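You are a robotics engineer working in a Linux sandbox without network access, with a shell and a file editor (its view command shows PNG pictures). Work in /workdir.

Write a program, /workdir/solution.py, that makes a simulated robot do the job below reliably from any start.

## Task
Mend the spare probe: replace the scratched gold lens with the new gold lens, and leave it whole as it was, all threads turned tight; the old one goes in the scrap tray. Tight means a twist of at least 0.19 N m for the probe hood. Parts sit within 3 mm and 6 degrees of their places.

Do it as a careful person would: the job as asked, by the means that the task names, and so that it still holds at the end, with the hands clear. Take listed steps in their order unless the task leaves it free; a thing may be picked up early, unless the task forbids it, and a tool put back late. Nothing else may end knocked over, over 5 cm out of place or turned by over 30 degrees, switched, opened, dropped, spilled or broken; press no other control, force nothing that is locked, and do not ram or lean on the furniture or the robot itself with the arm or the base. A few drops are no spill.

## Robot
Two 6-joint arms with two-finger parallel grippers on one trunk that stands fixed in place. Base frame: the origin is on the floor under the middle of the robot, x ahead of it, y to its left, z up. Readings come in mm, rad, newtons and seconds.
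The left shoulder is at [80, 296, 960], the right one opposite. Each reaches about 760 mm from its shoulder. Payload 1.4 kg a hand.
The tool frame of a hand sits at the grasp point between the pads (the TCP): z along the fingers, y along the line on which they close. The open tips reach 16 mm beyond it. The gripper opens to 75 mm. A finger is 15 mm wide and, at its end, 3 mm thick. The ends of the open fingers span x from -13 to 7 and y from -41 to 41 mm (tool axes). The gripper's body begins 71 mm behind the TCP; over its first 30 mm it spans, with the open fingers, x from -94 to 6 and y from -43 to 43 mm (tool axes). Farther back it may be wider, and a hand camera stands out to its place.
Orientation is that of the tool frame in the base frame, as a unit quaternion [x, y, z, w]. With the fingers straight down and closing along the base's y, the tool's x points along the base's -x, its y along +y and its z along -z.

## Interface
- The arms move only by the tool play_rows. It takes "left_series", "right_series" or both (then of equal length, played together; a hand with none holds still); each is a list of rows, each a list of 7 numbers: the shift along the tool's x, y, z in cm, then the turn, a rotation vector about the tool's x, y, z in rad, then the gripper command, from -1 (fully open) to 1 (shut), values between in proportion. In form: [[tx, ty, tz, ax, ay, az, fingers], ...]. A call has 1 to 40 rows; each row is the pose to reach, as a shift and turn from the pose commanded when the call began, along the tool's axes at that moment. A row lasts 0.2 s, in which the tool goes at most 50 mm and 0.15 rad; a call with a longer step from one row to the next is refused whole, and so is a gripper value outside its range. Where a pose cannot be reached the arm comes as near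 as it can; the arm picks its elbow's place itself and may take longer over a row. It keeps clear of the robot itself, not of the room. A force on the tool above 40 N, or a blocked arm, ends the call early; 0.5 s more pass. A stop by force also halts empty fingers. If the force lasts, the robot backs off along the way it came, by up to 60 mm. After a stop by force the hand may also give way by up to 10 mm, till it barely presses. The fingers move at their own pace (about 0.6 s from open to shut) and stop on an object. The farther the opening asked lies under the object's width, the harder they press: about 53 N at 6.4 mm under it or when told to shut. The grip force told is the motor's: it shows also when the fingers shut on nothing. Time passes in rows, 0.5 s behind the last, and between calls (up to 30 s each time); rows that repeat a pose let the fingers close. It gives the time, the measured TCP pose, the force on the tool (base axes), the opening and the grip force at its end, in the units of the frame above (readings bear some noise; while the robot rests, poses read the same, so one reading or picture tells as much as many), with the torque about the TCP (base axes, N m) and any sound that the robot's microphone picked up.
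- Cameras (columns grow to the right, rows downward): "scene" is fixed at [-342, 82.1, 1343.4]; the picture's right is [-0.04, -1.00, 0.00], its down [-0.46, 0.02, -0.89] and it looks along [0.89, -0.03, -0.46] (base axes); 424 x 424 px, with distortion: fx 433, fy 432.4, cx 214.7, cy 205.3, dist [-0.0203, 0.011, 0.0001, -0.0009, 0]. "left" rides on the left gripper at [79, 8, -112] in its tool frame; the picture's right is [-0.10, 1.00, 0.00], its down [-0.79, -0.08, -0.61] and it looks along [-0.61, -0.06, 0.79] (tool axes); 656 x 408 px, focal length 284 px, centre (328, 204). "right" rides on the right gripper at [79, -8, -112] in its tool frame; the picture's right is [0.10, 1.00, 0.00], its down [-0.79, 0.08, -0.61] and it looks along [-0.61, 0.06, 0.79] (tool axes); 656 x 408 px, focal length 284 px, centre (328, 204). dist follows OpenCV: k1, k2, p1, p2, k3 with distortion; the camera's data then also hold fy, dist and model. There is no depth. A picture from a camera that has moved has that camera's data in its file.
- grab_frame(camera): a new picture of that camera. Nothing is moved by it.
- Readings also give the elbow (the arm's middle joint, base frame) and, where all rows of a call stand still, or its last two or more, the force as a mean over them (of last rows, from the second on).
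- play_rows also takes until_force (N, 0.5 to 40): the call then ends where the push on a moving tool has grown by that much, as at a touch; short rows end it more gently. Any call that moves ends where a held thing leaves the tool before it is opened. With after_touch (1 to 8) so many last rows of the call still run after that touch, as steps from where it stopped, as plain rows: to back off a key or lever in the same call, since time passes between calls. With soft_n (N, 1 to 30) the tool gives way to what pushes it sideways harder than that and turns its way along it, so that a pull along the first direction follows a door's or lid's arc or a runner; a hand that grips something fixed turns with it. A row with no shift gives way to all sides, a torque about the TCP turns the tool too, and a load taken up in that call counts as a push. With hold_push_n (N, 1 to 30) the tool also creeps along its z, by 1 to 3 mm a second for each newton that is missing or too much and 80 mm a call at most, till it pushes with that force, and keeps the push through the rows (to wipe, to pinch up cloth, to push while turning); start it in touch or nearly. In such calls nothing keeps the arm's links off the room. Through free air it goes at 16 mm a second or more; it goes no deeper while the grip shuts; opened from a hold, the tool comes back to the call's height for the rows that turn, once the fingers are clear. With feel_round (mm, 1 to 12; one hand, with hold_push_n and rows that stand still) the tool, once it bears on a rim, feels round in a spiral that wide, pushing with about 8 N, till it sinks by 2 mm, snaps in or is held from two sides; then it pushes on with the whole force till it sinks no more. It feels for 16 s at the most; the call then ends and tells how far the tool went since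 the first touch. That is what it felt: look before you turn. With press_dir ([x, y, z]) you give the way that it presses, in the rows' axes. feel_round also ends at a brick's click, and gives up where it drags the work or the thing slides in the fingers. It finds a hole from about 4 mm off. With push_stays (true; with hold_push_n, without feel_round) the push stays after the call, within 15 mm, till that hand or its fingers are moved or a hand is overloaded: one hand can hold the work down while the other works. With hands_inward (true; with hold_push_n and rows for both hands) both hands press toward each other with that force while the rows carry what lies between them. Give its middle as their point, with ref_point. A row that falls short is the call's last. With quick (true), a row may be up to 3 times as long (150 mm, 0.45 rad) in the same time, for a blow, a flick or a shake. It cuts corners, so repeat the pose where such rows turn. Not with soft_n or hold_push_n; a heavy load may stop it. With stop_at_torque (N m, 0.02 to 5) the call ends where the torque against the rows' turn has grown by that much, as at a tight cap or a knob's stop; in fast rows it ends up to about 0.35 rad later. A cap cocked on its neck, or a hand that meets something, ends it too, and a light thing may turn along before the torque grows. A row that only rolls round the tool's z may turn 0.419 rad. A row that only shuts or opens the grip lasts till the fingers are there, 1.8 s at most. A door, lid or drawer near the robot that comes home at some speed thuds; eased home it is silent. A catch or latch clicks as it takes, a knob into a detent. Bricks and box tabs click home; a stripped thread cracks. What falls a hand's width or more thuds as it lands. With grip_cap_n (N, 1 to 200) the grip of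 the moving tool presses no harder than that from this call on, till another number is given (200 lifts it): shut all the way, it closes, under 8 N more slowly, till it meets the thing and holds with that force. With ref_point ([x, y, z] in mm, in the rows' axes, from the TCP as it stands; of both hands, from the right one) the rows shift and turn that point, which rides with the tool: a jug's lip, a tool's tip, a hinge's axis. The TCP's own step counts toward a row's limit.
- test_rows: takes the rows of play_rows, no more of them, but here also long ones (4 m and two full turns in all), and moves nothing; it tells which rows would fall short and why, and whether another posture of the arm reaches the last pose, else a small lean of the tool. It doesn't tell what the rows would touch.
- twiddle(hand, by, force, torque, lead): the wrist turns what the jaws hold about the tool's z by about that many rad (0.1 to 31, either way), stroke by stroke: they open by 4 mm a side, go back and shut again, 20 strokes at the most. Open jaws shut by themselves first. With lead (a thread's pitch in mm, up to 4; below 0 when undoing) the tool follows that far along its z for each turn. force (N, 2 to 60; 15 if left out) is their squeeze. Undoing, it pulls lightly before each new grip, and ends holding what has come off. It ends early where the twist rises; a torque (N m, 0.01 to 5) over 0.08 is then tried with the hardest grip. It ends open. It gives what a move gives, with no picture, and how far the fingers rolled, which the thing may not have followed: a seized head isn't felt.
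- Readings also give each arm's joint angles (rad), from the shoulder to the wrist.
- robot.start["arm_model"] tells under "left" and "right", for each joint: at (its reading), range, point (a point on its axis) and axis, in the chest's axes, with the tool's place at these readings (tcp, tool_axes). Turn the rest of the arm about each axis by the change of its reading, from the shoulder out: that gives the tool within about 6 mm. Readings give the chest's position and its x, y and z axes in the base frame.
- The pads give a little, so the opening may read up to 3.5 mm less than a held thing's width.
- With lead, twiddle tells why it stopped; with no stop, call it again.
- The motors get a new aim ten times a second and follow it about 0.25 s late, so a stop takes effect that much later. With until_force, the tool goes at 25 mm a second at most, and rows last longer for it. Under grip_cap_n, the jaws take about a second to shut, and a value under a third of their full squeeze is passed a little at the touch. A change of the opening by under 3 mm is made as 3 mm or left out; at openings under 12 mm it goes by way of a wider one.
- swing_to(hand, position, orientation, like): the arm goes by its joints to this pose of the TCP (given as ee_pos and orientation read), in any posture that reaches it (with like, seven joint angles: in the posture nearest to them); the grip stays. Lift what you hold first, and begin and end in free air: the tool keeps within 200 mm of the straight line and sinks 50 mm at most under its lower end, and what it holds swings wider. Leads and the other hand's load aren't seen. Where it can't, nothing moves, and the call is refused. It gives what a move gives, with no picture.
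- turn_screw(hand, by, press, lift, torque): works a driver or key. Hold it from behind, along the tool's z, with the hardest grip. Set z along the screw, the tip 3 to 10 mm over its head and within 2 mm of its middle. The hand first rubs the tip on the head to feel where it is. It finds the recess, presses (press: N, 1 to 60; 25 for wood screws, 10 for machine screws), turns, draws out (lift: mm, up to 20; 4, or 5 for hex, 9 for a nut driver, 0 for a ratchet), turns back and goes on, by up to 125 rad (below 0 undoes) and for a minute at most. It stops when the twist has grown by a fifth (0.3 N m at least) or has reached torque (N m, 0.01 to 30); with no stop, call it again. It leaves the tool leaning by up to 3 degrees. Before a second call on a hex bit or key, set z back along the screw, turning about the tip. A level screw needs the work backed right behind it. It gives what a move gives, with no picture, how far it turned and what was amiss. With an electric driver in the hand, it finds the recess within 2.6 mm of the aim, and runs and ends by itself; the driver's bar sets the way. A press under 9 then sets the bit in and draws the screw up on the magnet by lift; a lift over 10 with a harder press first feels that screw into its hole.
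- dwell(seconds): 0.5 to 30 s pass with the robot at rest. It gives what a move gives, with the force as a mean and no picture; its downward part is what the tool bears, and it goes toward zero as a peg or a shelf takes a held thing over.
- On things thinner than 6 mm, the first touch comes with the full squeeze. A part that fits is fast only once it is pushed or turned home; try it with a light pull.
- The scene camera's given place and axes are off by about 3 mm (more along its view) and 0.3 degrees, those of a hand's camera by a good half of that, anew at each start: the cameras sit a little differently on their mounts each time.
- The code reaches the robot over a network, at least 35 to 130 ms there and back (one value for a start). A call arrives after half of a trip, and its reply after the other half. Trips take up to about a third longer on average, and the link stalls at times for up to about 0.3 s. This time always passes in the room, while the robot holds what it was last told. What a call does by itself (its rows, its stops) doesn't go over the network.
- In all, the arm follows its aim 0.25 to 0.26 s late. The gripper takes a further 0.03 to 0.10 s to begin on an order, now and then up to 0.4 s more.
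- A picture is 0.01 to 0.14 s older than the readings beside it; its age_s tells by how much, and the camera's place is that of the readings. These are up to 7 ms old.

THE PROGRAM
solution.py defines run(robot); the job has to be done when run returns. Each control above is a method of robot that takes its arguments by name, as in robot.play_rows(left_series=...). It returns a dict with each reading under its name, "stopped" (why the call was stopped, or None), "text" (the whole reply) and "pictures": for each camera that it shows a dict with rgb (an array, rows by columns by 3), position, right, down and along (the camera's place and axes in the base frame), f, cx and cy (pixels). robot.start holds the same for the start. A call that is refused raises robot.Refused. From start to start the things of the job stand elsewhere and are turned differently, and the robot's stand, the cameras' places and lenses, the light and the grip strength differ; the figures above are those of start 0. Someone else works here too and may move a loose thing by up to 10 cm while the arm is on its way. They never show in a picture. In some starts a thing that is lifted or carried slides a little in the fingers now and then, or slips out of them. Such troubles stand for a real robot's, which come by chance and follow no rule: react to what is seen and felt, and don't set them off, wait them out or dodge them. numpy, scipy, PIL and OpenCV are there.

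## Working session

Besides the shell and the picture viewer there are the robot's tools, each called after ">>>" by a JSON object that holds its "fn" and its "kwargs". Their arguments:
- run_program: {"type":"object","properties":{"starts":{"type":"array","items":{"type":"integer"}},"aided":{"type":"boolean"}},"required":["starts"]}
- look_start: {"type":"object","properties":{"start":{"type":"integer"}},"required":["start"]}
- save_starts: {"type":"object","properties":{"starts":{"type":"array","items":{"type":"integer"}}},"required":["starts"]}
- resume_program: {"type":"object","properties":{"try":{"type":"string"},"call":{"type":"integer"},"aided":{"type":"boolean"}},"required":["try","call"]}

Start 0 reads:
t: 0.0
left_ee_pos: [313.1, 238.5, 1022.6]
left_orientation: [0.003, 1.0, -0.013, 0.003]
left_ft_force: [0.3, -0.1, -0.3]
left_ft_torque: [-0.01, 0.02, -0.03]
left_gripper_width: 74.9
left_grasp_force: 0.1
left_joint angles: [0.192, 0.12, 0.0, 1.527, 1.484, 1.546, 0.187]
left_elbow: [110.8, 290.1, 1221.7]
right_ee_pos: [300.0, -245.3, 882.6]
right_orientation: [-0.004, 1.0, 0.003, 0.005]
right_ft_force: [0.4, 0.9, -0.6]
right_ft_torque: [0.02, 0.01, 0.0]
right_gripper_width: 74.9
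right_grasp_force: 0.1
right_joint angles: [0.188, 0.131, 0.0, 2.082, 0.918, 1.567, 0.18]
right_elbow: [113.0, -290.0, 1222.0]
chest position: [0.0, -0.0, 960.0]
chest axes: [[1.0, 0.0, 0.0], [0.0, 1.0, 0.0], [0.0, 0.0, 1.0]]
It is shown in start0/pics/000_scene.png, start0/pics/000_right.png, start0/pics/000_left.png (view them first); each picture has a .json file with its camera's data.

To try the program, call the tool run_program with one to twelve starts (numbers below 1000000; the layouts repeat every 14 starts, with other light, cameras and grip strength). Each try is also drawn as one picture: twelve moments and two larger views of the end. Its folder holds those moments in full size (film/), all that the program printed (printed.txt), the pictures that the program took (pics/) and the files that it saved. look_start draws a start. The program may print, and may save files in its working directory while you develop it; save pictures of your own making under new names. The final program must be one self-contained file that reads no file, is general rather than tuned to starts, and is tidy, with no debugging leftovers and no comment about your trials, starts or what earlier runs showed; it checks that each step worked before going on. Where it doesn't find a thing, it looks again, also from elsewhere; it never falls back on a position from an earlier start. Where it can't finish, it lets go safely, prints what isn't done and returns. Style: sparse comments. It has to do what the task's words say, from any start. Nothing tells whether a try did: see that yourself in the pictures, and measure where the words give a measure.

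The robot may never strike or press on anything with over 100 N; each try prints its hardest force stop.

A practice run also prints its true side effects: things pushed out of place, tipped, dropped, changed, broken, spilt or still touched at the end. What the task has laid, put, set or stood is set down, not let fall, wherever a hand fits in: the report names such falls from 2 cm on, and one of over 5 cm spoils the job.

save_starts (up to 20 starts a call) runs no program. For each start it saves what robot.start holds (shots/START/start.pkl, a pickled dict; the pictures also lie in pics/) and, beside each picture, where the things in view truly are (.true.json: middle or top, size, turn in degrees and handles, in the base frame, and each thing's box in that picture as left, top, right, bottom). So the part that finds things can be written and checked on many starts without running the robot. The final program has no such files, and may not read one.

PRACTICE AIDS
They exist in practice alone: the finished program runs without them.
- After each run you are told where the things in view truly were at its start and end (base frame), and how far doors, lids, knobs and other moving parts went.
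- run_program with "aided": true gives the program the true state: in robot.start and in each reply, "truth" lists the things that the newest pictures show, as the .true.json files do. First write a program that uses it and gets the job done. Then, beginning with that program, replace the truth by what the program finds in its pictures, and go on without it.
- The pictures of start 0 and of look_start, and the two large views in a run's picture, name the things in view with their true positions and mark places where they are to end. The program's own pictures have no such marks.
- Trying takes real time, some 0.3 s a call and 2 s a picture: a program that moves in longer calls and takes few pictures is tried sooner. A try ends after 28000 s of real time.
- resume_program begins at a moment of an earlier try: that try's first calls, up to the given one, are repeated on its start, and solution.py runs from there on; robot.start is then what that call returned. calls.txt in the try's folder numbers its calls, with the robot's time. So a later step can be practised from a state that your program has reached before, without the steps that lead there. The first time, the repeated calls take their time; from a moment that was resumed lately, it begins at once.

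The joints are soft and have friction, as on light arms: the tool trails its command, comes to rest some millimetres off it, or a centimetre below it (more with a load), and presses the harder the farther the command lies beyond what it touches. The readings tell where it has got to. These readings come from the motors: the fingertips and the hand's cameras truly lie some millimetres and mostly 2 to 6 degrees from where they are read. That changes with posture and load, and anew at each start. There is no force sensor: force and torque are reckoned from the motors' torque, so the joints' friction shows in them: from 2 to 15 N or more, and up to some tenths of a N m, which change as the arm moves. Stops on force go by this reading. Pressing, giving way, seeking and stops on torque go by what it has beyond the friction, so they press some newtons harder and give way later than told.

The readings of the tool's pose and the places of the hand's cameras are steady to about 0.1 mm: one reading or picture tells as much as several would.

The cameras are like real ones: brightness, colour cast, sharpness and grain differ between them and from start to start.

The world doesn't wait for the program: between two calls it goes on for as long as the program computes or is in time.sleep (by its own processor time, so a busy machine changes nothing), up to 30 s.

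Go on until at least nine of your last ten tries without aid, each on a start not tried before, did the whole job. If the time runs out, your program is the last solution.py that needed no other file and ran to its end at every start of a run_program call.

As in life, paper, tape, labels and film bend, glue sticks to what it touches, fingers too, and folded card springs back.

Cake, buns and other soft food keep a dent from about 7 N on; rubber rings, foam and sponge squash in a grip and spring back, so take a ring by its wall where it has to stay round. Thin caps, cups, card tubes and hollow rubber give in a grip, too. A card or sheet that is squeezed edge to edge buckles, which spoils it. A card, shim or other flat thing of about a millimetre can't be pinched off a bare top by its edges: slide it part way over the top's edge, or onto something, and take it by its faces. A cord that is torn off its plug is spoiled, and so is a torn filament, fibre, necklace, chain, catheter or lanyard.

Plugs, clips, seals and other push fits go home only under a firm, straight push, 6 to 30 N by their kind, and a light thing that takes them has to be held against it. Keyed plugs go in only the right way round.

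```bash
cd /workdir; ls -laR . | head -50; cat start0/pics/*.json; nproc; free -g; python3 -c "import cv2, numpy, scipy; print(cv2.__version__, numpy.__version__, scipy.__version__)"
```

```text
.:
total 16
drwxr-xr-x  4 agent agent 4096 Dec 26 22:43 .
drwxr-xr-x 22 root  root  4096 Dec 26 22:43 ..
drwxr-xr-x  2 agent agent 4096 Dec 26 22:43 pics
drwxr-xr-x  3 agent agent 4096 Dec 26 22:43 start0

./pics:
total 8
drwxr-xr-x 2 agent agent 4096 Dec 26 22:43 .
drwxr-xr-x 4 agent agent 4096 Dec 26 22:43 ..

./start0:
total 12
drwxr-xr-x 3 agent agent 4096 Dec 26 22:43 .
drwxr-xr-x 4 agent agent 4096 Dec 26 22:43 ..
drwxr-xr-x 2 agent agent 4096 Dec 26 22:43 pics

./start0/pics:
total 904
drwxr-xr-x 2 agent agent   4096 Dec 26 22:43 .
drwxr-xr-x 3 agent agent   4096 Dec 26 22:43 ..
-rw-r--r-- 1 agent agent    195 Jan  1  1970 000_left.json
-rw-r--r-- 1 agent agent 383081 Jan  1  1970 000_left.png
-rw-r--r-- 1 agent agent    193 Jan  1  1970 000_right.json
-rw-r--r-- 1 agent agent 258743 Jan  1  1970 000_right.png
-rw-r--r-- 1 agent agent    274 Jan  1  1970 000_scene.json
-rw-r--r-- 1 agent agent 254940 Jan  1  1970 000_scene.png
{"position": [234.0, 249.8, 1134.4], "right": [0.103, 0.9944, -0.0244], "down": [0.7825, -0.0659, 0.6191], "along": [0.614, -0.0829, -0.785], "f": 284.5, "cx": 328.0, "cy": 204.0, "age_s": 0.027}{"position": [219.4, -254.4, 994.4], "right": [-0.106, 0.9943, 0.0051], "down": [0.78, 0.0799, 0.6207], "along": [0.6168, 0.0698, -0.7841], "f": 284.5, "cx": 328.0, "cy": 204.0, "age_s": 0.025}{"position": [-342.0, 82.1, 1343.4], "right": [-0.0378, -0.9993, 0.0], "down": [-0.4615, 0.0174, -0.887], "along": [0.8864, -0.0335, -0.4618], "f": 433.0, "cx": 214.7, "cy": 205.3, "fy": 432.4, "dist": [-0.0203, 0.011, 0.0001, -0.0009, 0], "model": "radial", "age_s": 0.101}2
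               total        used        free      shared  buff/cache   available
Mem:               3           0           3           0           0           3
Swap:              0           0           0
4.12.0 2.3.5 1.16.1
```

View /workdir/start0/pics/000_scene.png

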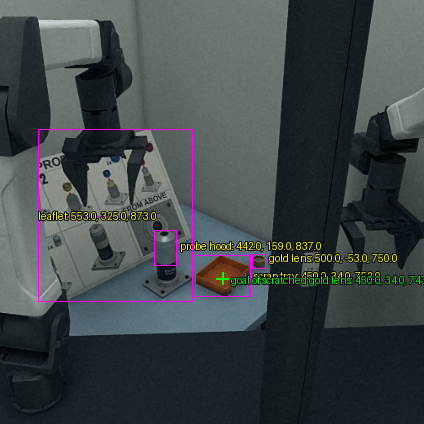

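View /workdir/start0/pics/000_right.png

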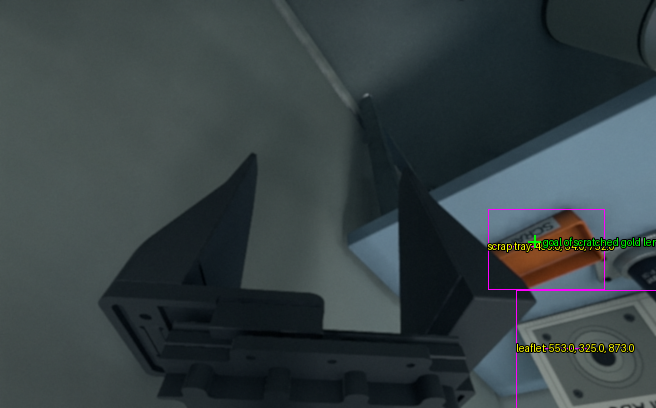

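View /workdir/start0/pics/000_left.png

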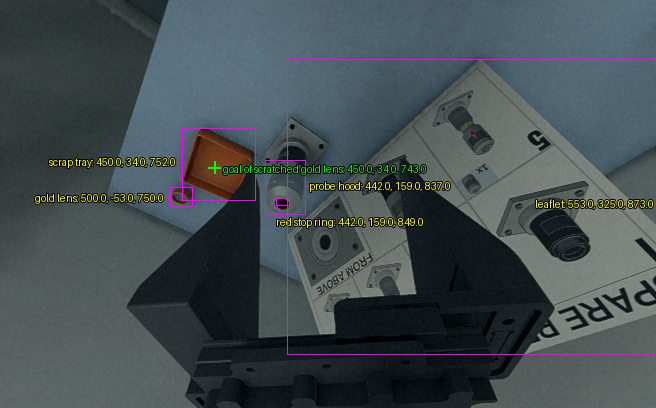

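>>> {"fn": "save_starts", "kwargs": {"starts": [0,1,2,3,4,5,6,7,8,9,10,11,12,13,14,15,16,17,18,19]}}

```text
shots/0: start.pkl, pics/000_scene.true.json, pics/000_right.true.json, pics/000_left.true.json
shots/1: start.pkl, pics/000_scene.true.json, pics/000_right.true.json, pics/000_left.true.json
shots/2: start.pkl, pics/000_scene.true.json, pics/000_right.true.json, pics/000_left.true.json
shots/3: start.pkl, pics/000_scene.true.json, pics/000_right.true.json, pics/000_left.true.json
shots/4: start.pkl, pics/000_scene.true.json, pics/000_right.true.json, pics/000_left.true.json
shots/5: start.pkl, pics/000_scene.true.json, pics/000_right.true.json, pics/000_left.true.json
shots/6: start.pkl, pics/000_scene.true.json, pics/000_right.true.json, pics/000_left.true.json
shots/7: start.pkl, pics/000_scene.true.json, pics/000_right.true.json, pics/000_left.true.json
shots/8: start.pkl, pics/000_scene.true.json, pics/000_right.true.json, pics/000_left.true.json
shots/9: start.pkl, pics/000_scene.true.json, pics/000_right.true.json, pics/000_left.true.json
shots/10: start.pkl, pics/000_scene.true.json, pics/000_right.true.json, pics/000_left.true.json
shots/11: start.pkl, pics/000_scene.true.json, pics/000_right.true.json, pics/000_left.true.json
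shots/12: start.pkl, pics/000_scene.true.json, pics/000_right.true.json, pics/000_left.true.json
shots/13: start.pkl, pics/000_scene.true.json, pics/000_right.true.json, pics/000_left.true.json
shots/14: start.pkl, pics/000_scene.true.json, pics/000_right.true.json, pics/000_left.true.json
shots/15: start.pkl, pics/000_scene.true.json, pics/000_right.true.json, pics/000_left.true.json
shots/16: start.pkl, pics/000_scene.true.json, pics/000_right.true.json, pics/000_left.true.json
shots/17: start.pkl, pics/000_scene.true.json, pics/000_right.true.json, pics/000_left.true.json
shots/18: start.pkl, pics/000_scene.true.json, pics/000_right.true.json, pics/000_left.true.json
shots/19: start.pkl, pics/000_scene.true.json, pics/000_right.true.json, pics/000_left.true.json
```

```bash
cd /workdir; ls -R shots/0; for f in shots/0/pics/*.true.json; do echo $f; cat $f; echo; done; python3 -c "
import pickle
s=pickle.load(open('shots/0/start.pkl','rb'))
for k,v in s.items():
    if k=='pictures':
        for c,p in v.items(): print(c,{kk:(vv if kk!='rgb' else vv.shape) for kk,vv in p.items()})
    else: print(k,v)
"
```

```text
shots/0:
pics
start.pkl

shots/0/pics:
000_left.json
000_left.png
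000_left.true.json
000_right.json
000_right.png
000_right.true.json
000_scene.json
000_scene.png
000_scene.true.json
shots/0/pics/000_left.true.json
{"time_s": 0.0, "things": [{"name": "gold lens", "centre": [500.0, -53.0, 750.0], "size": [30.0, 30.0, 21.0], "yaw": 78.0, "tilt": 0, "foot_top_z": [740.0, 761.0], "box": [170, 187, 192, 206]}, {"name": "red stop ring", "centre": [442.0, 159.0, 849.0], "size": [30.0, 30.0, 21.0], "yaw": -45.0, "tilt": 0, "foot_top_z": [839.0, 860.0], "box": [276, 198, 289, 205]}, {"name": "probe hood", "centre": [442.0, 159.0, 837.0], "size": [44.0, 44.0, 65.0], "yaw": -45.0, "tilt": 0, "foot_top_z": [805.0, 869.0], "box": [265, 160, 305, 214]}, {"name": "scrap tray", "top": [450.0, 34.0, 743.0], "size": [92.0, 76.0], "yaw": -38.0}, {"name": "leaflet", "centre": [553.0, 325.0, 873.0], "size": [420.0, 193.0, 265.0], "yaw": -47.0, "tilt": 0, "foot_top_z": [740.0, 1005.0], "box": [287, 59, 656, 354]}, {"name": "scrap tray", "centre": [450.0, 34.0, 752.0], "size": [100.0, 85.0, 24.0], "yaw": -38.0, "tilt": 0, "foot_top_z": [740.0, 764.0], "box": [182, 128, 255, 200]}]}
shots/0/pics/000_right.true.json
{"time_s": 0.0, "things": [{"name": "gold lens", "centre": [500.0, -53.0, 750.0], "size": [30.0, 30.0, 21.0], "yaw": 78.0, "tilt": 0, "foot_top_z": [740.0, 761.0]}, {"name": "red stop ring", "centre": [442.0, 159.0, 849.0], "size": [30.0, 30.0, 21.0], "yaw": -45.0, "tilt": 0, "foot_top_z": [839.0, 860.0]}, {"name": "probe hood", "centre": [442.0, 159.0, 837.0], "size": [44.0, 44.0, 65.0], "yaw": -45.0, "tilt": 0, "foot_top_z": [805.0, 869.0]}, {"name": "scrap tray", "top": [450.0, 34.0, 743.0], "size": [92.0, 76.0], "yaw": -38.0}, {"name": "leaflet", "centre": [553.0, 325.0, 873.0], "size": [420.0, 193.0, 265.0], "yaw": -47.0, "tilt": 0, "foot_top_z":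 [740.0, 1005.0], "box": [516, 290, 656, 408]}, {"name": "scrap tray", "centre": [450.0, 34.0, 752.0], "size": [100.0, 85.0, 24.0], "yaw": -38.0, "tilt": 0, "foot_top_z": [740.0, 764.0], "box": [488, 209, 604, 289]}]}
shots/0/pics/000_scene.true.json
{"time_s": 0.0, "things": [{"name": "gold lens", "centre": [500.0, -53.0, 750.0], "size": [30.0, 30.0, 21.0], "yaw": 78.0, "tilt": 0, "foot_top_z": [740.0, 761.0], "box": [252, 254, 265, 268]}, {"name": "red stop ring", "centre": [442.0, 159.0, 849.0], "size": [30.0, 30.0, 21.0], "yaw": -45.0, "tilt": 0, "foot_top_z": [839.0, 860.0]}, {"name": "probe hood", "centre": [442.0, 159.0, 837.0], "size": [44.0, 44.0, 65.0], "yaw": -45.0, "tilt": 0, "foot_top_z": [805.0, 869.0], "box": [154, 230, 176, 265]}, {"name": "scrap tray", "top": [450.0, 34.0, 743.0], "size": [92.0, 76.0], "yaw": -38.0}, {"name": "leaflet", "centre": [553.0, 325.0, 873.0], "size": [420.0, 193.0, 265.0], "yaw": -47.0, "tilt": 0, "foot_top_z": [740.0, 1005.0], "box": [38, 129, 192, 301]}, {"name": "scrap tray", "centre": [450.0, 34.0, 752.0], "size": [100.0, 85.0, 24.0], "yaw": -38.0, "tilt": 0, "foot_top_z": [740.0, 764.0], "box": [195, 255, 250, 296]}]}
stopped None
text t: 0.0
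left_ee_pos: [313.1, 238.5, 1022.6]
left_orientation: [0.003, 1.0, -0.013, 0.003]
left_ft_force: [0.3, -0.1, -0.3]
left_ft_torque: [-0.01, 0.02, -0.03]
left_gripper_width: 74.9
left_grasp_force: 0.1
left_joint angles: [0.192, 0.12, 0.0, 1.527, 1.484, 1.546, 0.187]
left_elbow: [110.8, 290.1, 1221.7]
right_ee_pos: [300.0, -245.3, 882.6]
right_orientation: [-0.004, 1.0, 0.003, 0.005]
right_ft_force: [0.4, 0.9, -0.6]
right_ft_torque: [0.02, 0.01, 0.0]
right_gripper_width: 74.9
right_grasp_force: 0.1
right_joint angles: [0.188, 0.131, 0.0, 2.082, 0.918, 1.567, 0.18]
right_elbow: [113.0, -290.0, 1222.0]
chest position: [0.0, -0.0, 960.0]
chest axes: [[1.0, 0.0, 0.0], [0.0, 1.0, 0.0], [0.0, 0.0, 1.0]]
t 0.0
left_ee_pos [313.1, 238.5, 1022.6]
left_orientation [0.003, 1.0, -0.013, 0.003]
left_ft_force [0.3, -0.1, -0.3]
left_ft_torque [-0.01, 0.02, -0.03]
left_gripper_width 74.9
left_grasp_force 0.1
left_joint angles [0.192, 0.12, 0.0, 1.527, 1.484, 1.546, 0.187]
left_elbow [110.8, 290.1, 1221.7]
right_ee_pos [300.0, -245.3, 882.6]
right_orientation [-0.004, 1.0, 0.003, 0.005]
right_ft_force [0.4, 0.9, -0.6]
right_ft_torque [0.02, 0.01, 0.0]
right_gripper_width 74.9
right_grasp_force 0.1
right_joint angles [0.188, 0.131, 0.0, 2.082, 0.918, 1.567, 0.18]
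right_elbow [113.0, -290.0, 1222.0]
chest position [0.0, -0.0, 960.0]
chest axes [[1.0, 0.0, 0.0], [0.0, 1.0, 0.0], [0.0, 0.0, 1.0]]
scene {'position': array([-342. ,   82.1, 1343.4]), 'right': array([-0.0378, -0.9993,  0.    ]), 'down': array([-0.4615,  0.0174, -0.887 ]), 'along': array([ 0.8864, -0.0335, -0.4618]), 'f': 433.0, 'cx': 214.7, 'cy': 205.3, 'fy': 432.4, 'dist': array([-0.0203,  0.011 ,  0.0001, -0.0009,  0.    ]), 'model': 'radial', 'age_s': 0.101, 'rgb': (424, 424, 3)}
right {'position': array([ 219.4, -254.4,  994.4]), 'right': array([-0.106 ,  0.9943,  0.0051]), 'down': array([0.78  , 0.0799, 0.6207]), 'along': array([ 0.6168,  0.0698, -0.7841]), 'f': 284.5, 'cx': 328.0, 'cy': 204.0, 'age_s': 0.025, 'rgb': (408, 656, 3)}
left {'position': array([ 234. ,  249.8, 1134.4]), 'right': array([ 0.103 ,  0.9944, -0.0244]), 'down': array([ 0.7825, -0.0659,  0.6191]), 'along': array([ 0.614 , -0.0829, -0.785 ]), 'f': 284.5, 'cx': 328.0, 'cy': 204.0, 'age_s': 0.027, 'rgb': (408, 656, 3)}
arm_model {'left': {'at': [0.19216, 0.12043, 0.0, 1.52716, 1.48318, 1.54689, 0.18675], 'range': [[-2.58309, 3.01942], [-1.53589, 2.05949], [0.0, 0.0], [0.03491, 3.05433], [-1.53589, 1.53589], [0.03491, 3.10669], [-2.05949, 2.05949]], 'point': [[60.0, 300.0, -40.9], [79.6, 296.2, 0.0], [79.6, 296.2, 0.0], [110.8, 290.1, 262.1], [355.1, 242.6, 303.1], [394.6, 234.9, 229.5], [356.1, 241.6, 193.8]], 'axis': [[0.0, 0.0, -1.0], [0.1909, 0.9816, 0.0], [0.0, 0.0, 0.0], [0.1909, 0.9816, 0.0], [0.1909, 0.9816, 0.0], [0.9816, -0.1909, 0.0107], [-0.0059, 0.0256, 0.9997]], 'slides': [False, False, False, False, False, False, False], 'tcp': [312.8, 238.4, 62.6], 'tool_axes': [[-1.0, 0.0054, -0.0061], [0.0056, 0.9997, -0.0256], [0.0059, -0.0256, -0.9997]]}, 'right': {'at': [0.18919, 0.1302, 0.0,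 2.08165, 0.91874, 1.56661, 0.18047], 'range': [[-2.58309, 3.01942], [-1.53589, 2.05949], [0.0, 0.0], [0.03491, 3.05433], [-1.53589, 1.53589], [0.03491, 3.10669], [-2.05949, 2.05949]], 'point': [[60.0, -300.0, -40.9], [79.6, -296.2, 0.0], [79.6, -296.2, 0.0], [113.3, -289.8, 261.8], [341.4, -246.1, 163.3], [381.0, -238.6, 89.7], [342.6, -245.8, 54.0]], 'axis': [[0.0, 0.0, 1.0], [-0.188, 0.9822, 0.0], [0.0, 0.0, 0.0], [-0.188, 0.9822, 0.0], [-0.188, 0.9822, 0.0], [-0.9821, -0.188, -0.0109], [0.0099, 0.0061, -0.9999]], 'slides': [False, False, False, False, False, False, False], 'tcp': [299.9, -245.3, -77.4], 'tool_axes': [[-0.9999, -0.0086, -0.01], [-0.0087, 0.9999, 0.006], [0.0099, 0.0061, -0.9999]]}}
```

```bash
cd /workdir; mkdir -p view; cat > mont.py <<'E'
import pickle,numpy as np,cv2,sys
def S(i): return pickle.load(open(f'shots/{i}/start.pkl','rb'))
ims=[S(i)['pictures']['scene']['rgb'] for i in range(16)]
for i,im in enumerate(ims):
    ims[i]=im.copy(); cv2.putText(ims[i],str(i),(5,20),0,0.7,(255,255,0),2)
M=np.vstack([np.hstack(ims[r*4:r*4+4]) for r in range(4)])
cv2.imwrite('view/scenes.png',M[:,:,::-1])
for cam in ('left','right'):
    ims=[S(i)['pictures'][cam]['rgb'].copy() for i in range(15)]
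    for i,im in enumerate(ims): cv2.putText(im,str(i),(5,20),0,0.7,(255,255,0),2)
    M=np.vstack([np.hstack(ims[r*3:r*3+3]) for r in range(5)])
    cv2.imwrite(f'view/{cam}s.png',M[:,:,::-1])
E
python3 mont.py
```

```text
(no output)
```

View /workdir/view/scenes.png

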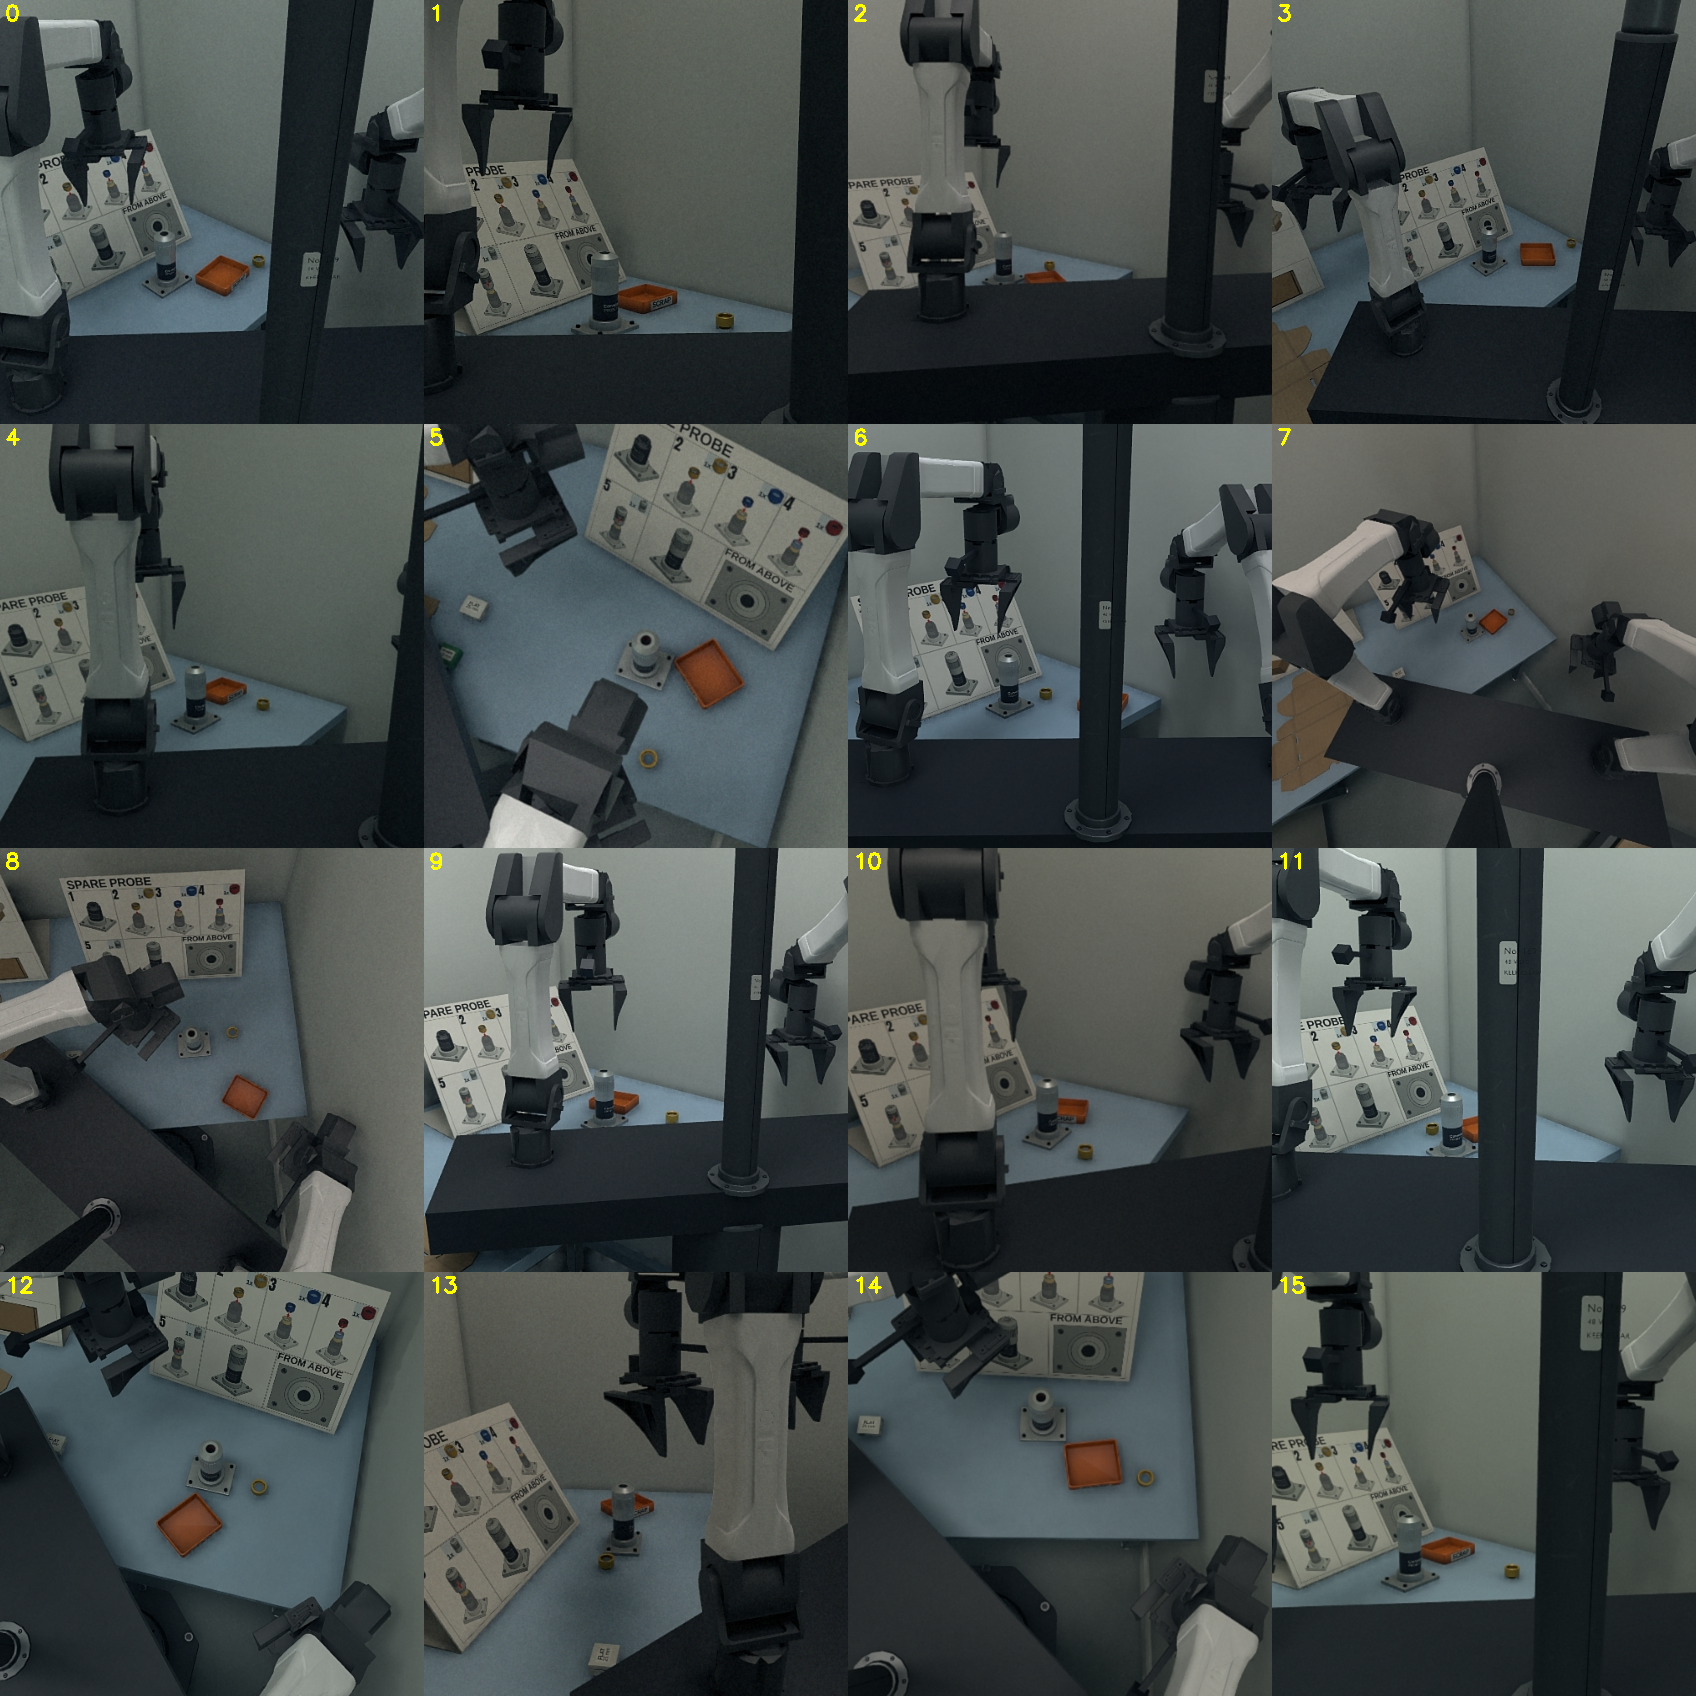

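View /workdir/view/lefts.png

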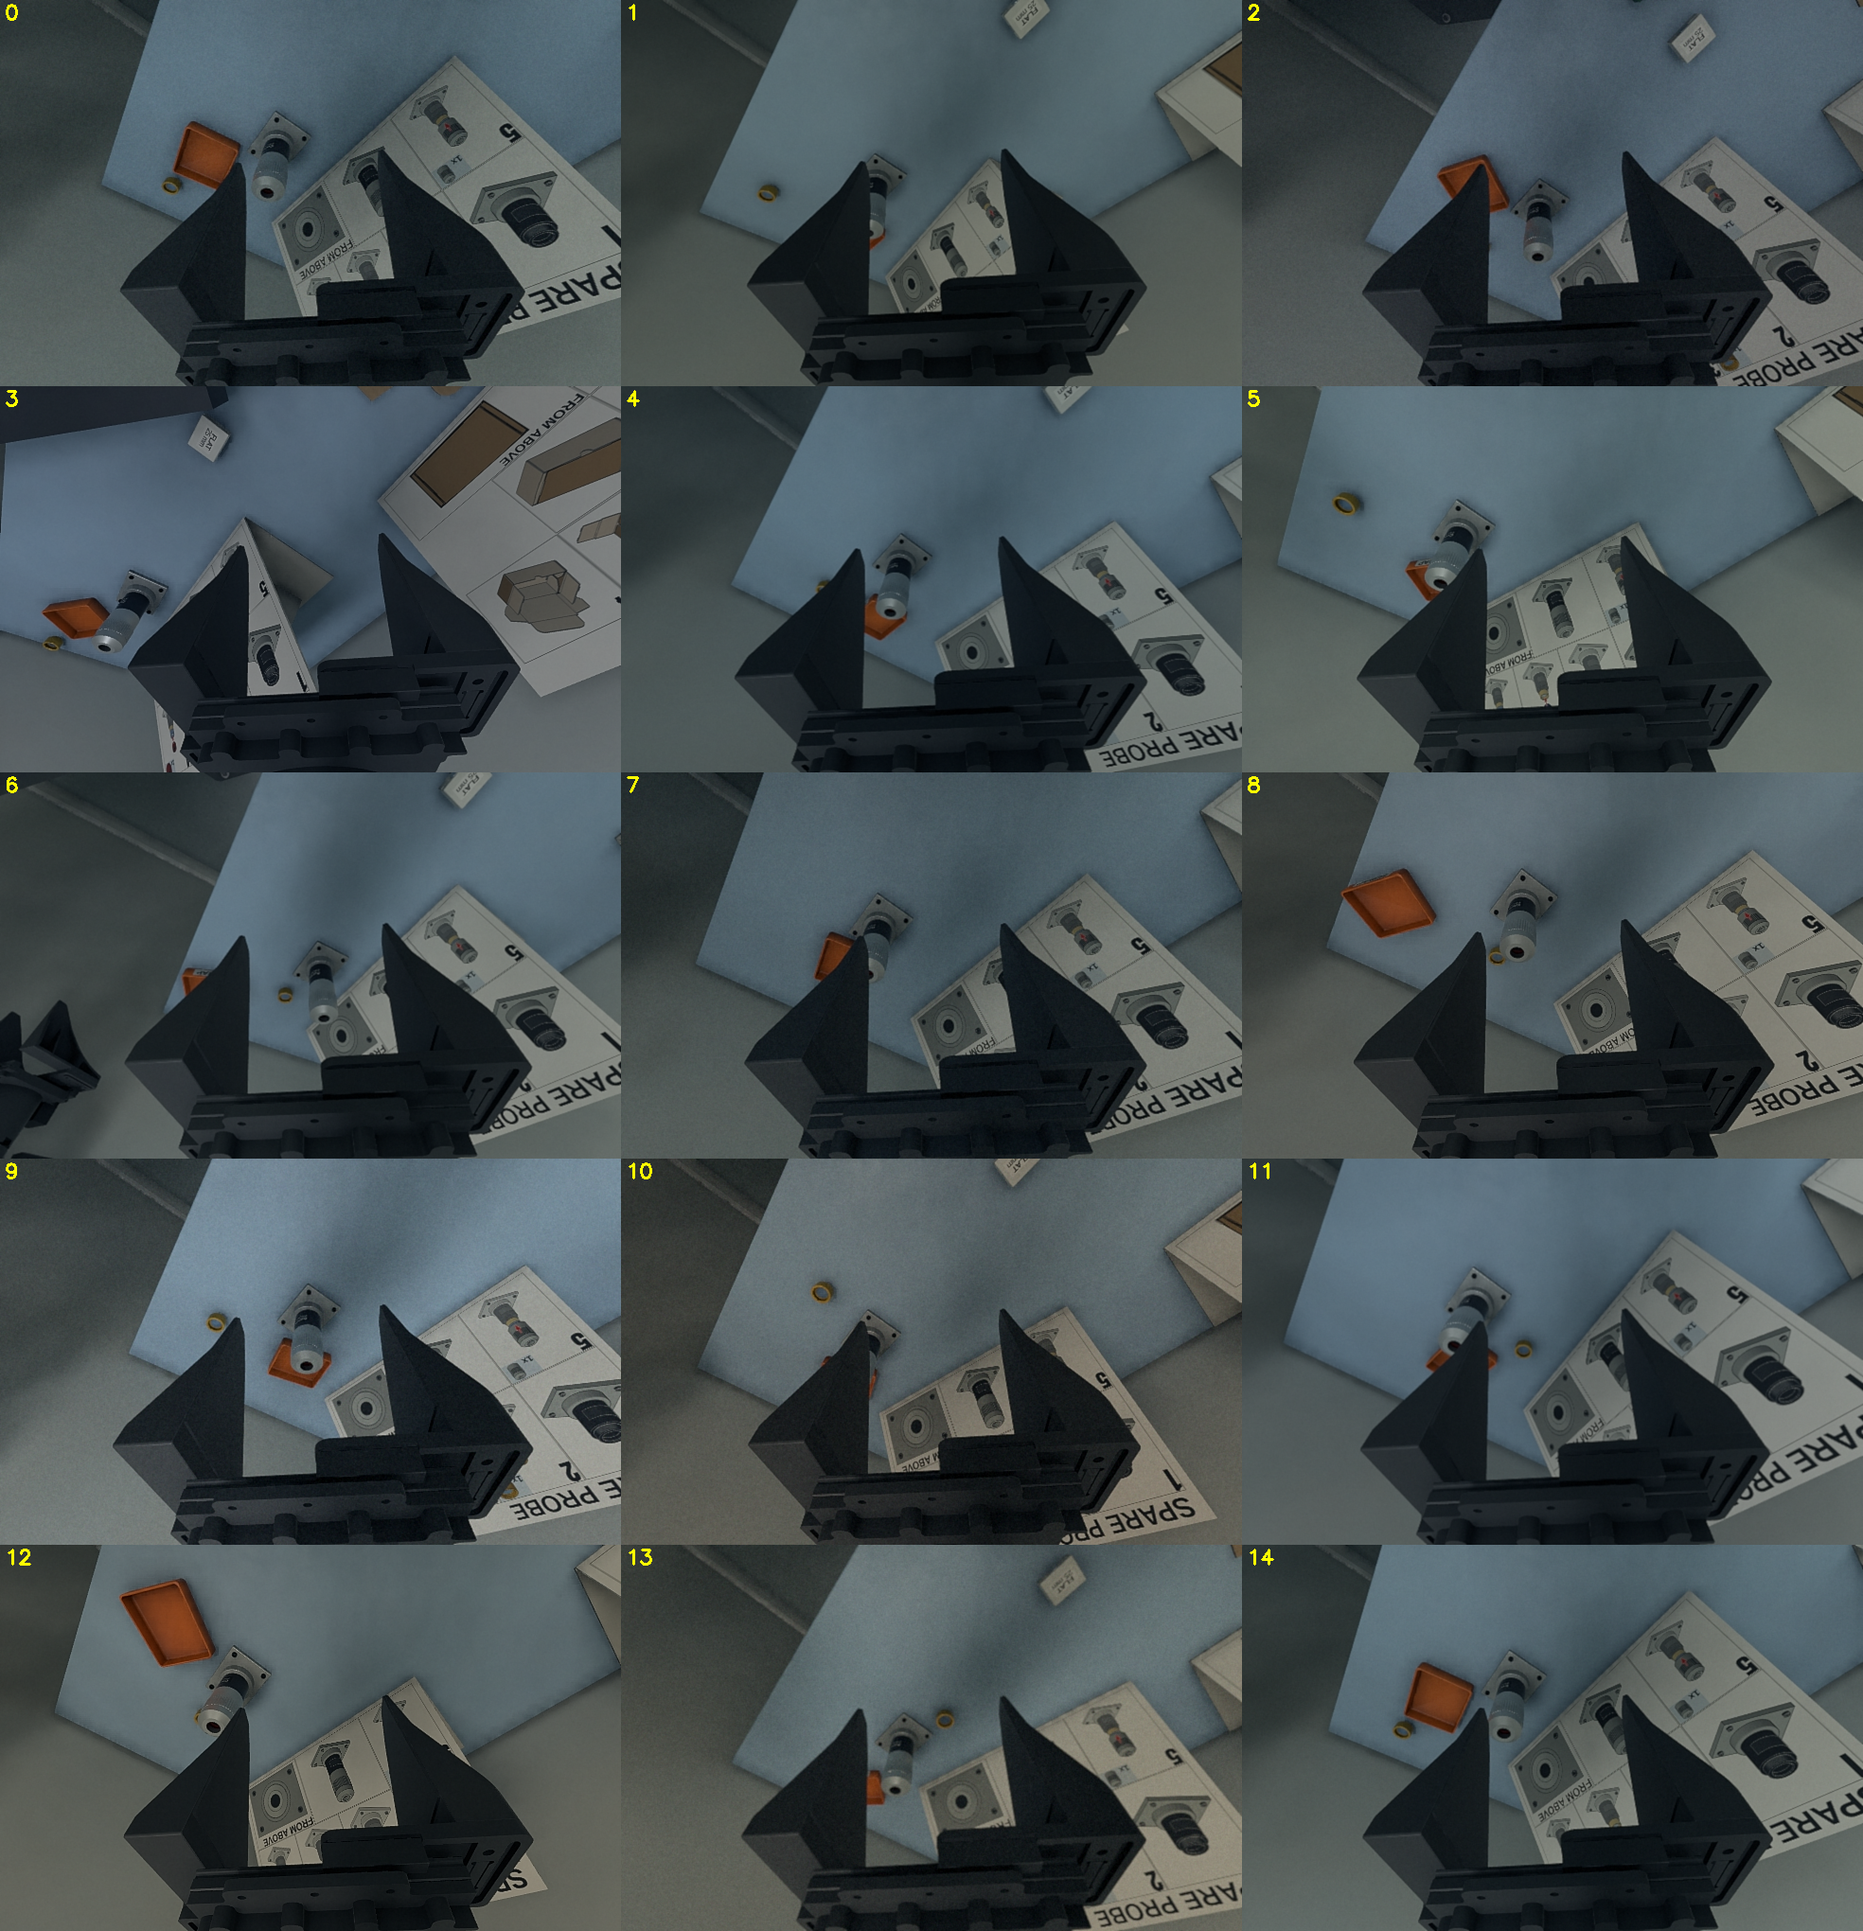

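```bash
cd /workdir; python3 -c "
import json,pickle
for i in range(20):
    T={}
    for c in ('scene','left','right'):
        for t in json.load(open(f'shots/{i}/pics/000_{c}.true.json'))['things']:
            if 'centre' in t: T[t['name']]=t
    s=pickle.load(open(f'shots/{i}/start.pkl','rb'))
    print(i,'L',s['left_ee_pos'],s['left_orientation'],'R',s['right_ee_pos'],s['chest position'])
    for k,t in T.items(): print('    ',k,t['centre'],t['size'],t['yaw'],t['foot_top_z'])
"
```

```text
0 L [313.1, 238.5, 1022.6] [0.003, 1.0, -0.013, 0.003] R [300.0, -245.3, 882.6] [0.0, -0.0, 960.0]
     gold lens [500.0, -53.0, 750.0] [30.0, 30.0, 21.0] 78.0 [740.0, 761.0]
     red stop ring [442.0, 159.0, 849.0] [30.0, 30.0, 21.0] -45.0 [839.0, 860.0]
     probe hood [442.0, 159.0, 837.0] [44.0, 44.0, 65.0] -45.0 [805.0, 869.0]
     leaflet [553.0, 325.0, 873.0] [420.0, 193.0, 265.0] -47.0 [740.0, 1005.0]
     scrap tray [450.0, 34.0, 752.0] [100.0, 85.0, 24.0] -38.0 [740.0, 764.0]
1 L [302.2, 259.1, 1022.3] [0.003, 1.0, 0.002, 0.008] R [389.8, -227.5, 883.3] [-0.1, -0.0, 960.0]
     gold lens [518.0, -39.0, 750.0] [30.0, 30.0, 21.0] 105.0 [740.0, 761.0]
     probe hood [513.0, 159.0, 837.0] [44.0, 44.0, 65.0] -45.0 [805.0, 869.0]
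     optical flat case [272.0, 385.0, 749.0] [42.0, 36.0, 18.0] -47.0 [740.0, 758.0]
     scrap tray [654.0, 88.0, 752.0] [100.0, 85.0, 24.0] -45.0 [740.0, 764.0]
2 L [295.5, 269.3, 1022.6] [0.003, 1.0, 0.007, 0.01] R [301.9, -246.7, 883.5] [0.1, 0.1, 959.9]
     gold lens [598.0, 104.0, 750.0] [30.0, 30.0, 21.0] -25.0 [740.0, 761.0]
     red stop ring [513.0, 230.0, 849.0] [30.0, 30.0, 21.0] -45.0 [839.0, 860.0]
     probe hood [513.0, 230.0, 837.0] [44.0, 44.0, 65.0] -45.0 [805.0, 869.0]
     optical flat case [272.0, 456.0, 749.0] [42.0, 36.0, 18.0] -47.0 [740.0, 758.0]
     scrap tray [458.0, 127.0, 752.0] [100.0, 85.0, 24.0] 12.0 [740.0, 764.0]
     leaflet [629.0, 441.0, 873.0] [420.0, 193.0, 265.0] -45.0 [740.0, 1005.0]
3 L [225.6, 501.3, 1018.5] [-0.006, 1.0, -0.001, 0.002] R [299.1, -241.9, 883.4] [-0.1, 0.1, 959.9]
     gold lens [543.0, -96.0, 750.0] [30.0, 30.0, 21.0] 157.0 [740.0, 761.0]
     probe hood [442.0, 159.0, 837.0] [44.0, 44.0, 65.0] -45.0 [805.0, 869.0]
     optical flat case [202.0, 385.0, 749.0] [42.0, 36.0, 18.0] -47.0 [740.0, 758.0]Traceback (most recent call last):
  File "<string>", line 10, in <module>
    for k,t in T.items(): print('    ',k,t['centre'],t['size'],t['yaw'],t['foot_top_z'])
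                                                     ~^^^^^^^^
KeyError: 'size'
```

```bash
cd /workdir; python3 -c "
import json,pickle
for i in range(20):
    T={}
    for c in ('scene','left','right'):
        for t in json.load(open(f'shots/{i}/pics/000_{c}.true.json'))['things']:
            if 'centre' in t: T[t['name']]=t
    s=pickle.load(open(f'shots/{i}/start.pkl','rb'))
    print(i,'L',s['left_ee_pos'],'R',s['right_ee_pos'])
    print('    ','; '.join(f\"{k} {[int(x) for x in t['centre']]} {t.get('yaw')}\" for k,t in T.items()))
"
```

```text
0 L [313.1, 238.5, 1022.6] R [300.0, -245.3, 882.6]
     gold lens [500, -53, 750] 78.0; red stop ring [442, 159, 849] -45.0; probe hood [442, 159, 837] -45.0; leaflet [553, 325, 873] -47.0; scrap tray [450, 34, 752] -38.0
1 L [302.2, 259.1, 1022.3] R [389.8, -227.5, 883.3]
     gold lens [518, -39, 750] 105.0; probe hood [513, 159, 837] -45.0; optical flat case [272, 385, 749] -47.0; scrap tray [654, 88, 752] -45.0
2 L [295.5, 269.3, 1022.6] R [301.9, -246.7, 883.5]
     gold lens [598, 104, 750] -25.0; red stop ring [513, 230, 849] -45.0; probe hood [513, 230, 837] -45.0; optical flat case [272, 456, 749] -47.0; scrap tray [458, 127, 752] 12.0; leaflet [629, 441, 873] -45.0
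3 L [225.6, 501.3, 1018.5] R [299.1, -241.9, 883.4]
     gold lens [543, -96, 750] 157.0; probe hood [442, 159, 837] -45.0; optical flat case [202, 385, 749] -47.0; brown mailer right lid wing [151, 592, 741] None; brown mailer right back ear [99, 525, 741] None; brown mailer right outer wall [48, 461, 741] None; brown mailer lid [81, 661, 741] None; scrap tray [482, 16, 752] 92.0; brown mailer back wall [23, 603, 741] None; brown mailer tuck flap [136, 716, 741] None; leaflet [528, 306, 873] -47.0; brown mailer [-35, 544, 741] -45.0
4 L [281.4, 276.7, 1021.9] R [299.9, -244.6, 882.5]
     gold lens [531, 37, 750] 145.0; red stop ring [477, 194, 849] -45.0; probe hood [477, 194, 837] -45.0; optical flat case [237, 421, 749] -47.0; leaflet [631, 454, 873] -45.0
5 L [332.3, 277.5, 1022.1] R [260.3, -79.8, 1022.9]
     gold lens [413, -30, 750] 18.0; red stop ring [477, 124, 849] -45.0; probe hood [477, 124, 837] -45.0; optical flat case [237, 350, 749] -47.0; sphere case [166, 279, 752] -47.0; brown mailer right inner wall [128, 381, 741] None; leaflet [671, 282, 873] -58.0; brown mailer right lid wing [186, 556, 741] None; scrap tray [571, 61, 752] -84.0
6 L [274.3, 189.2, 1022.7] R [389.8, -221.2, 884.9]
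     gold lens [563, 77, 750] -58.0; probe hood [513, 159, 837] -45.0; scrap tray [514, -56, 752] -112.0; optical flat case [272, 385, 749] -47.0; leaflet [620, 306, 873] -47.0
7 L [308.2, 254.7, 1021.8] R [292.0, -249.5, 882.0]
     gold lens [576, 11, 750] -172.0; probe hood [442, 159, 837] -45.0; optical flat case [202, 385, 749] -47.0; leaflet [601, 392, 873] -46.0; scrap tray [509, 81, 752] 147.0; brown mailer right back ear [99, 525, 741] None
8 L [291.4, 173.3, 1023.8] R [301.4, -247.8, 882.2]
     gold lens [498, 64, 750] -98.0; red stop ring [407, 124, 849] -45.0; probe hood [407, 124, 837] -45.0; scrap tray [384, -74, 752] -79.0; optical flat case [166, 350, 749] -47.0; leaflet [571, 369, 873] -47.0
9 L [278.0, 191.7, 1020.9] R [302.5, -248.1, 882.3]
     gold lens [434, 3, 750] -13.0; red stop ring [442, 159, 849] -45.0; probe hood [442, 159, 837] -45.0; scrap tray [547, 127, 752] 57.0; leaflet [605, 387, 873] -50.0
10 L [304.8, 249.8, 1022.9] R [390.5, -226.8, 884.4]
     gold lens [383, 70, 750] -92.0; probe hood [477, 124, 837] -45.0; optical flat case [237, 350, 749] -47.0; scrap tray [569, 61, 752] -113.0; leaflet [632, 331, 873] -56.0
11 L [308.0, 246.2, 1023.0] R [300.5, -242.7, 882.1]
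     gold lens [497, 185, 750] -5.0; red stop ring [407, 124, 849] -45.0; probe hood [407, 124, 837] -45.0; leaflet [548, 364, 873] -37.0; scrap tray [513, 72, 752] 128.0
12 L [295.8, 262.2, 1021.6] R [298.7, -244.5, 882.3]
     gold lens [471, 49, 750] -157.0; red stop ring [407, 124, 849] -45.0; probe hood [407, 124, 837] -45.0; optical flat case [166, 350, 749] -47.0; scrap tray [316, 54, 752] 8.0; leaflet [620, 294, 873] -52.0; brown mailer right lid wing [115, 556, 741] None
13 L [293.8, 156.9, 1022.9] R [258.6, -92.2, 1022.3]
     gold lens [468, 166, 750] -168.0; probe hood [513, 89, 837] -45.0; sphere case [201, 244, 752] -47.0; optical flat case [272, 315, 749] -47.0; leaflet [611, 332, 873] -57.0
14 L [321.7, 236.3, 1022.4] R [299.4, -242.4, 882.8]
     gold lens [500, -53, 750] 78.0; red stop ring [442, 159, 849] -45.0; probe hood [442, 159, 837] -45.0; leaflet [553, 325, 873] -47.0; optical flat case [202, 385, 749] -47.0; scrap tray [450, 34, 752] -38.0
15 L [317.2, 236.3, 1022.4] R [389.2, -224.5, 884.2]
     gold lens [518, -39, 750] 105.0; red stop ring [513, 159, 849] -45.0; probe hood [513, 159, 837] -45.0; optical flat case [272, 385, 749] -47.0; scrap tray [654, 88, 752] -45.0; leaflet [710, 318, 873] -35.0
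16 L [305.0, 258.3, 1022.3] R [301.4, -246.5, 882.5]
     gold lens [598, 104, 750] -25.0; red stop ring [513, 230, 849] -45.0; probe hood [513, 230, 837] -45.0; optical flat case [272, 456, 749] -47.0; scrap tray [458, 127, 752] 12.0; brown mailer right inner wall [164, 487, 741] None; brown mailer right wall top [141, 509, 741] None; leaflet [629, 441, 873] -45.0; brown mailer right outer wall [118, 532, 741] None; brown mailer right front ear [54, 481, 741] None
17 L [222.5, 503.1, 1019.0] R [299.5, -244.5, 882.8]
     gold lens [543, -96, 750] 157.0; red stop ring [442, 159, 849] -45.0; probe hood [442, 159, 837] -45.0; optical flat case [202, 385, 749] -47.0; brown mailer right lid wing [151, 592, 741] None; scrap tray [482, 16, 752] 92.0; brown mailer tuck flap [136, 716, 741] None; leaflet [528, 306, 873] -47.0
18 L [330.5, 274.0, 1022.7] R [300.0, -244.7, 882.4]
     gold lens [531, 37, 750] 145.0; red stop ring [477, 194, 849] -45.0; probe hood [477, 194, 837] -45.0; leaflet [631, 454, 873] -45.0; scrap tray [619, 124, 752] -45.0; brown mailer right outer wall [83, 497, 741] None
19 L [313.2, 246.2, 1021.9] R [388.7, -223.4, 884.4]
     gold lens [413, -30, 750] 18.0; red stop ring [477, 124, 849] -45.0; probe hood [477, 124, 837] -45.0; optical flat case [237, 350, 749] -47.0; sphere case [166, 279, 752] -47.0; brown mailer right inner wall [128, 381, 741] None; scrap tray [571, 61, 752] -84.0; leaflet [671, 282, 873] -58.0; brown mailer right back ear [135, 490, 741] None; brown mailer right lid wing [186, 556, 741] None
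```

>>> {"fn": "look_start", "kwargs": {"start": 5}}

```text
t: 0.0
left_ee_pos: [332.3, 277.5, 1022.1]
left_orientation: [0.003, 1.0, 0.01, 0.007]
left_ft_force: [0.0, 0.3, -0.7]
left_ft_torque: [0.03, -0.01, 0.0]
left_gripper_width: 75.0
left_grasp_force: 0.1
left_joint angles: [0.082, 0.175, 0.0, 1.466, 1.491, 1.592, 0.077]
left_elbow: [125.0, 295.1, 1220.0]
right_ee_pos: [260.3, -79.8, 1022.9]
right_orientation: [-0.009, 1.0, 0.004, 0.003]
right_ft_force: [0.4, 0.4, 0.8]
right_ft_torque: [0.01, -0.02, 0.02]
right_gripper_width: 75.0
right_grasp_force: 0.0
right_joint angles: [0.733, 0.227, 0.0, 1.4, 1.506, 1.567, 0.716]
right_elbow: [118.8, -247.1, 1216.9]
chest position: [-0.1, -0.0, 960.1]
chest axes: [[1.0, 0.0, 0.0], [0.0, 1.0, 0.0], [0.0, 0.0, 1.0]]
pictures: runs/002_start5/pics/000_scene.png, runs/002_start5/pics/000_right.png, runs/002_start5/pics/000_left.png
```

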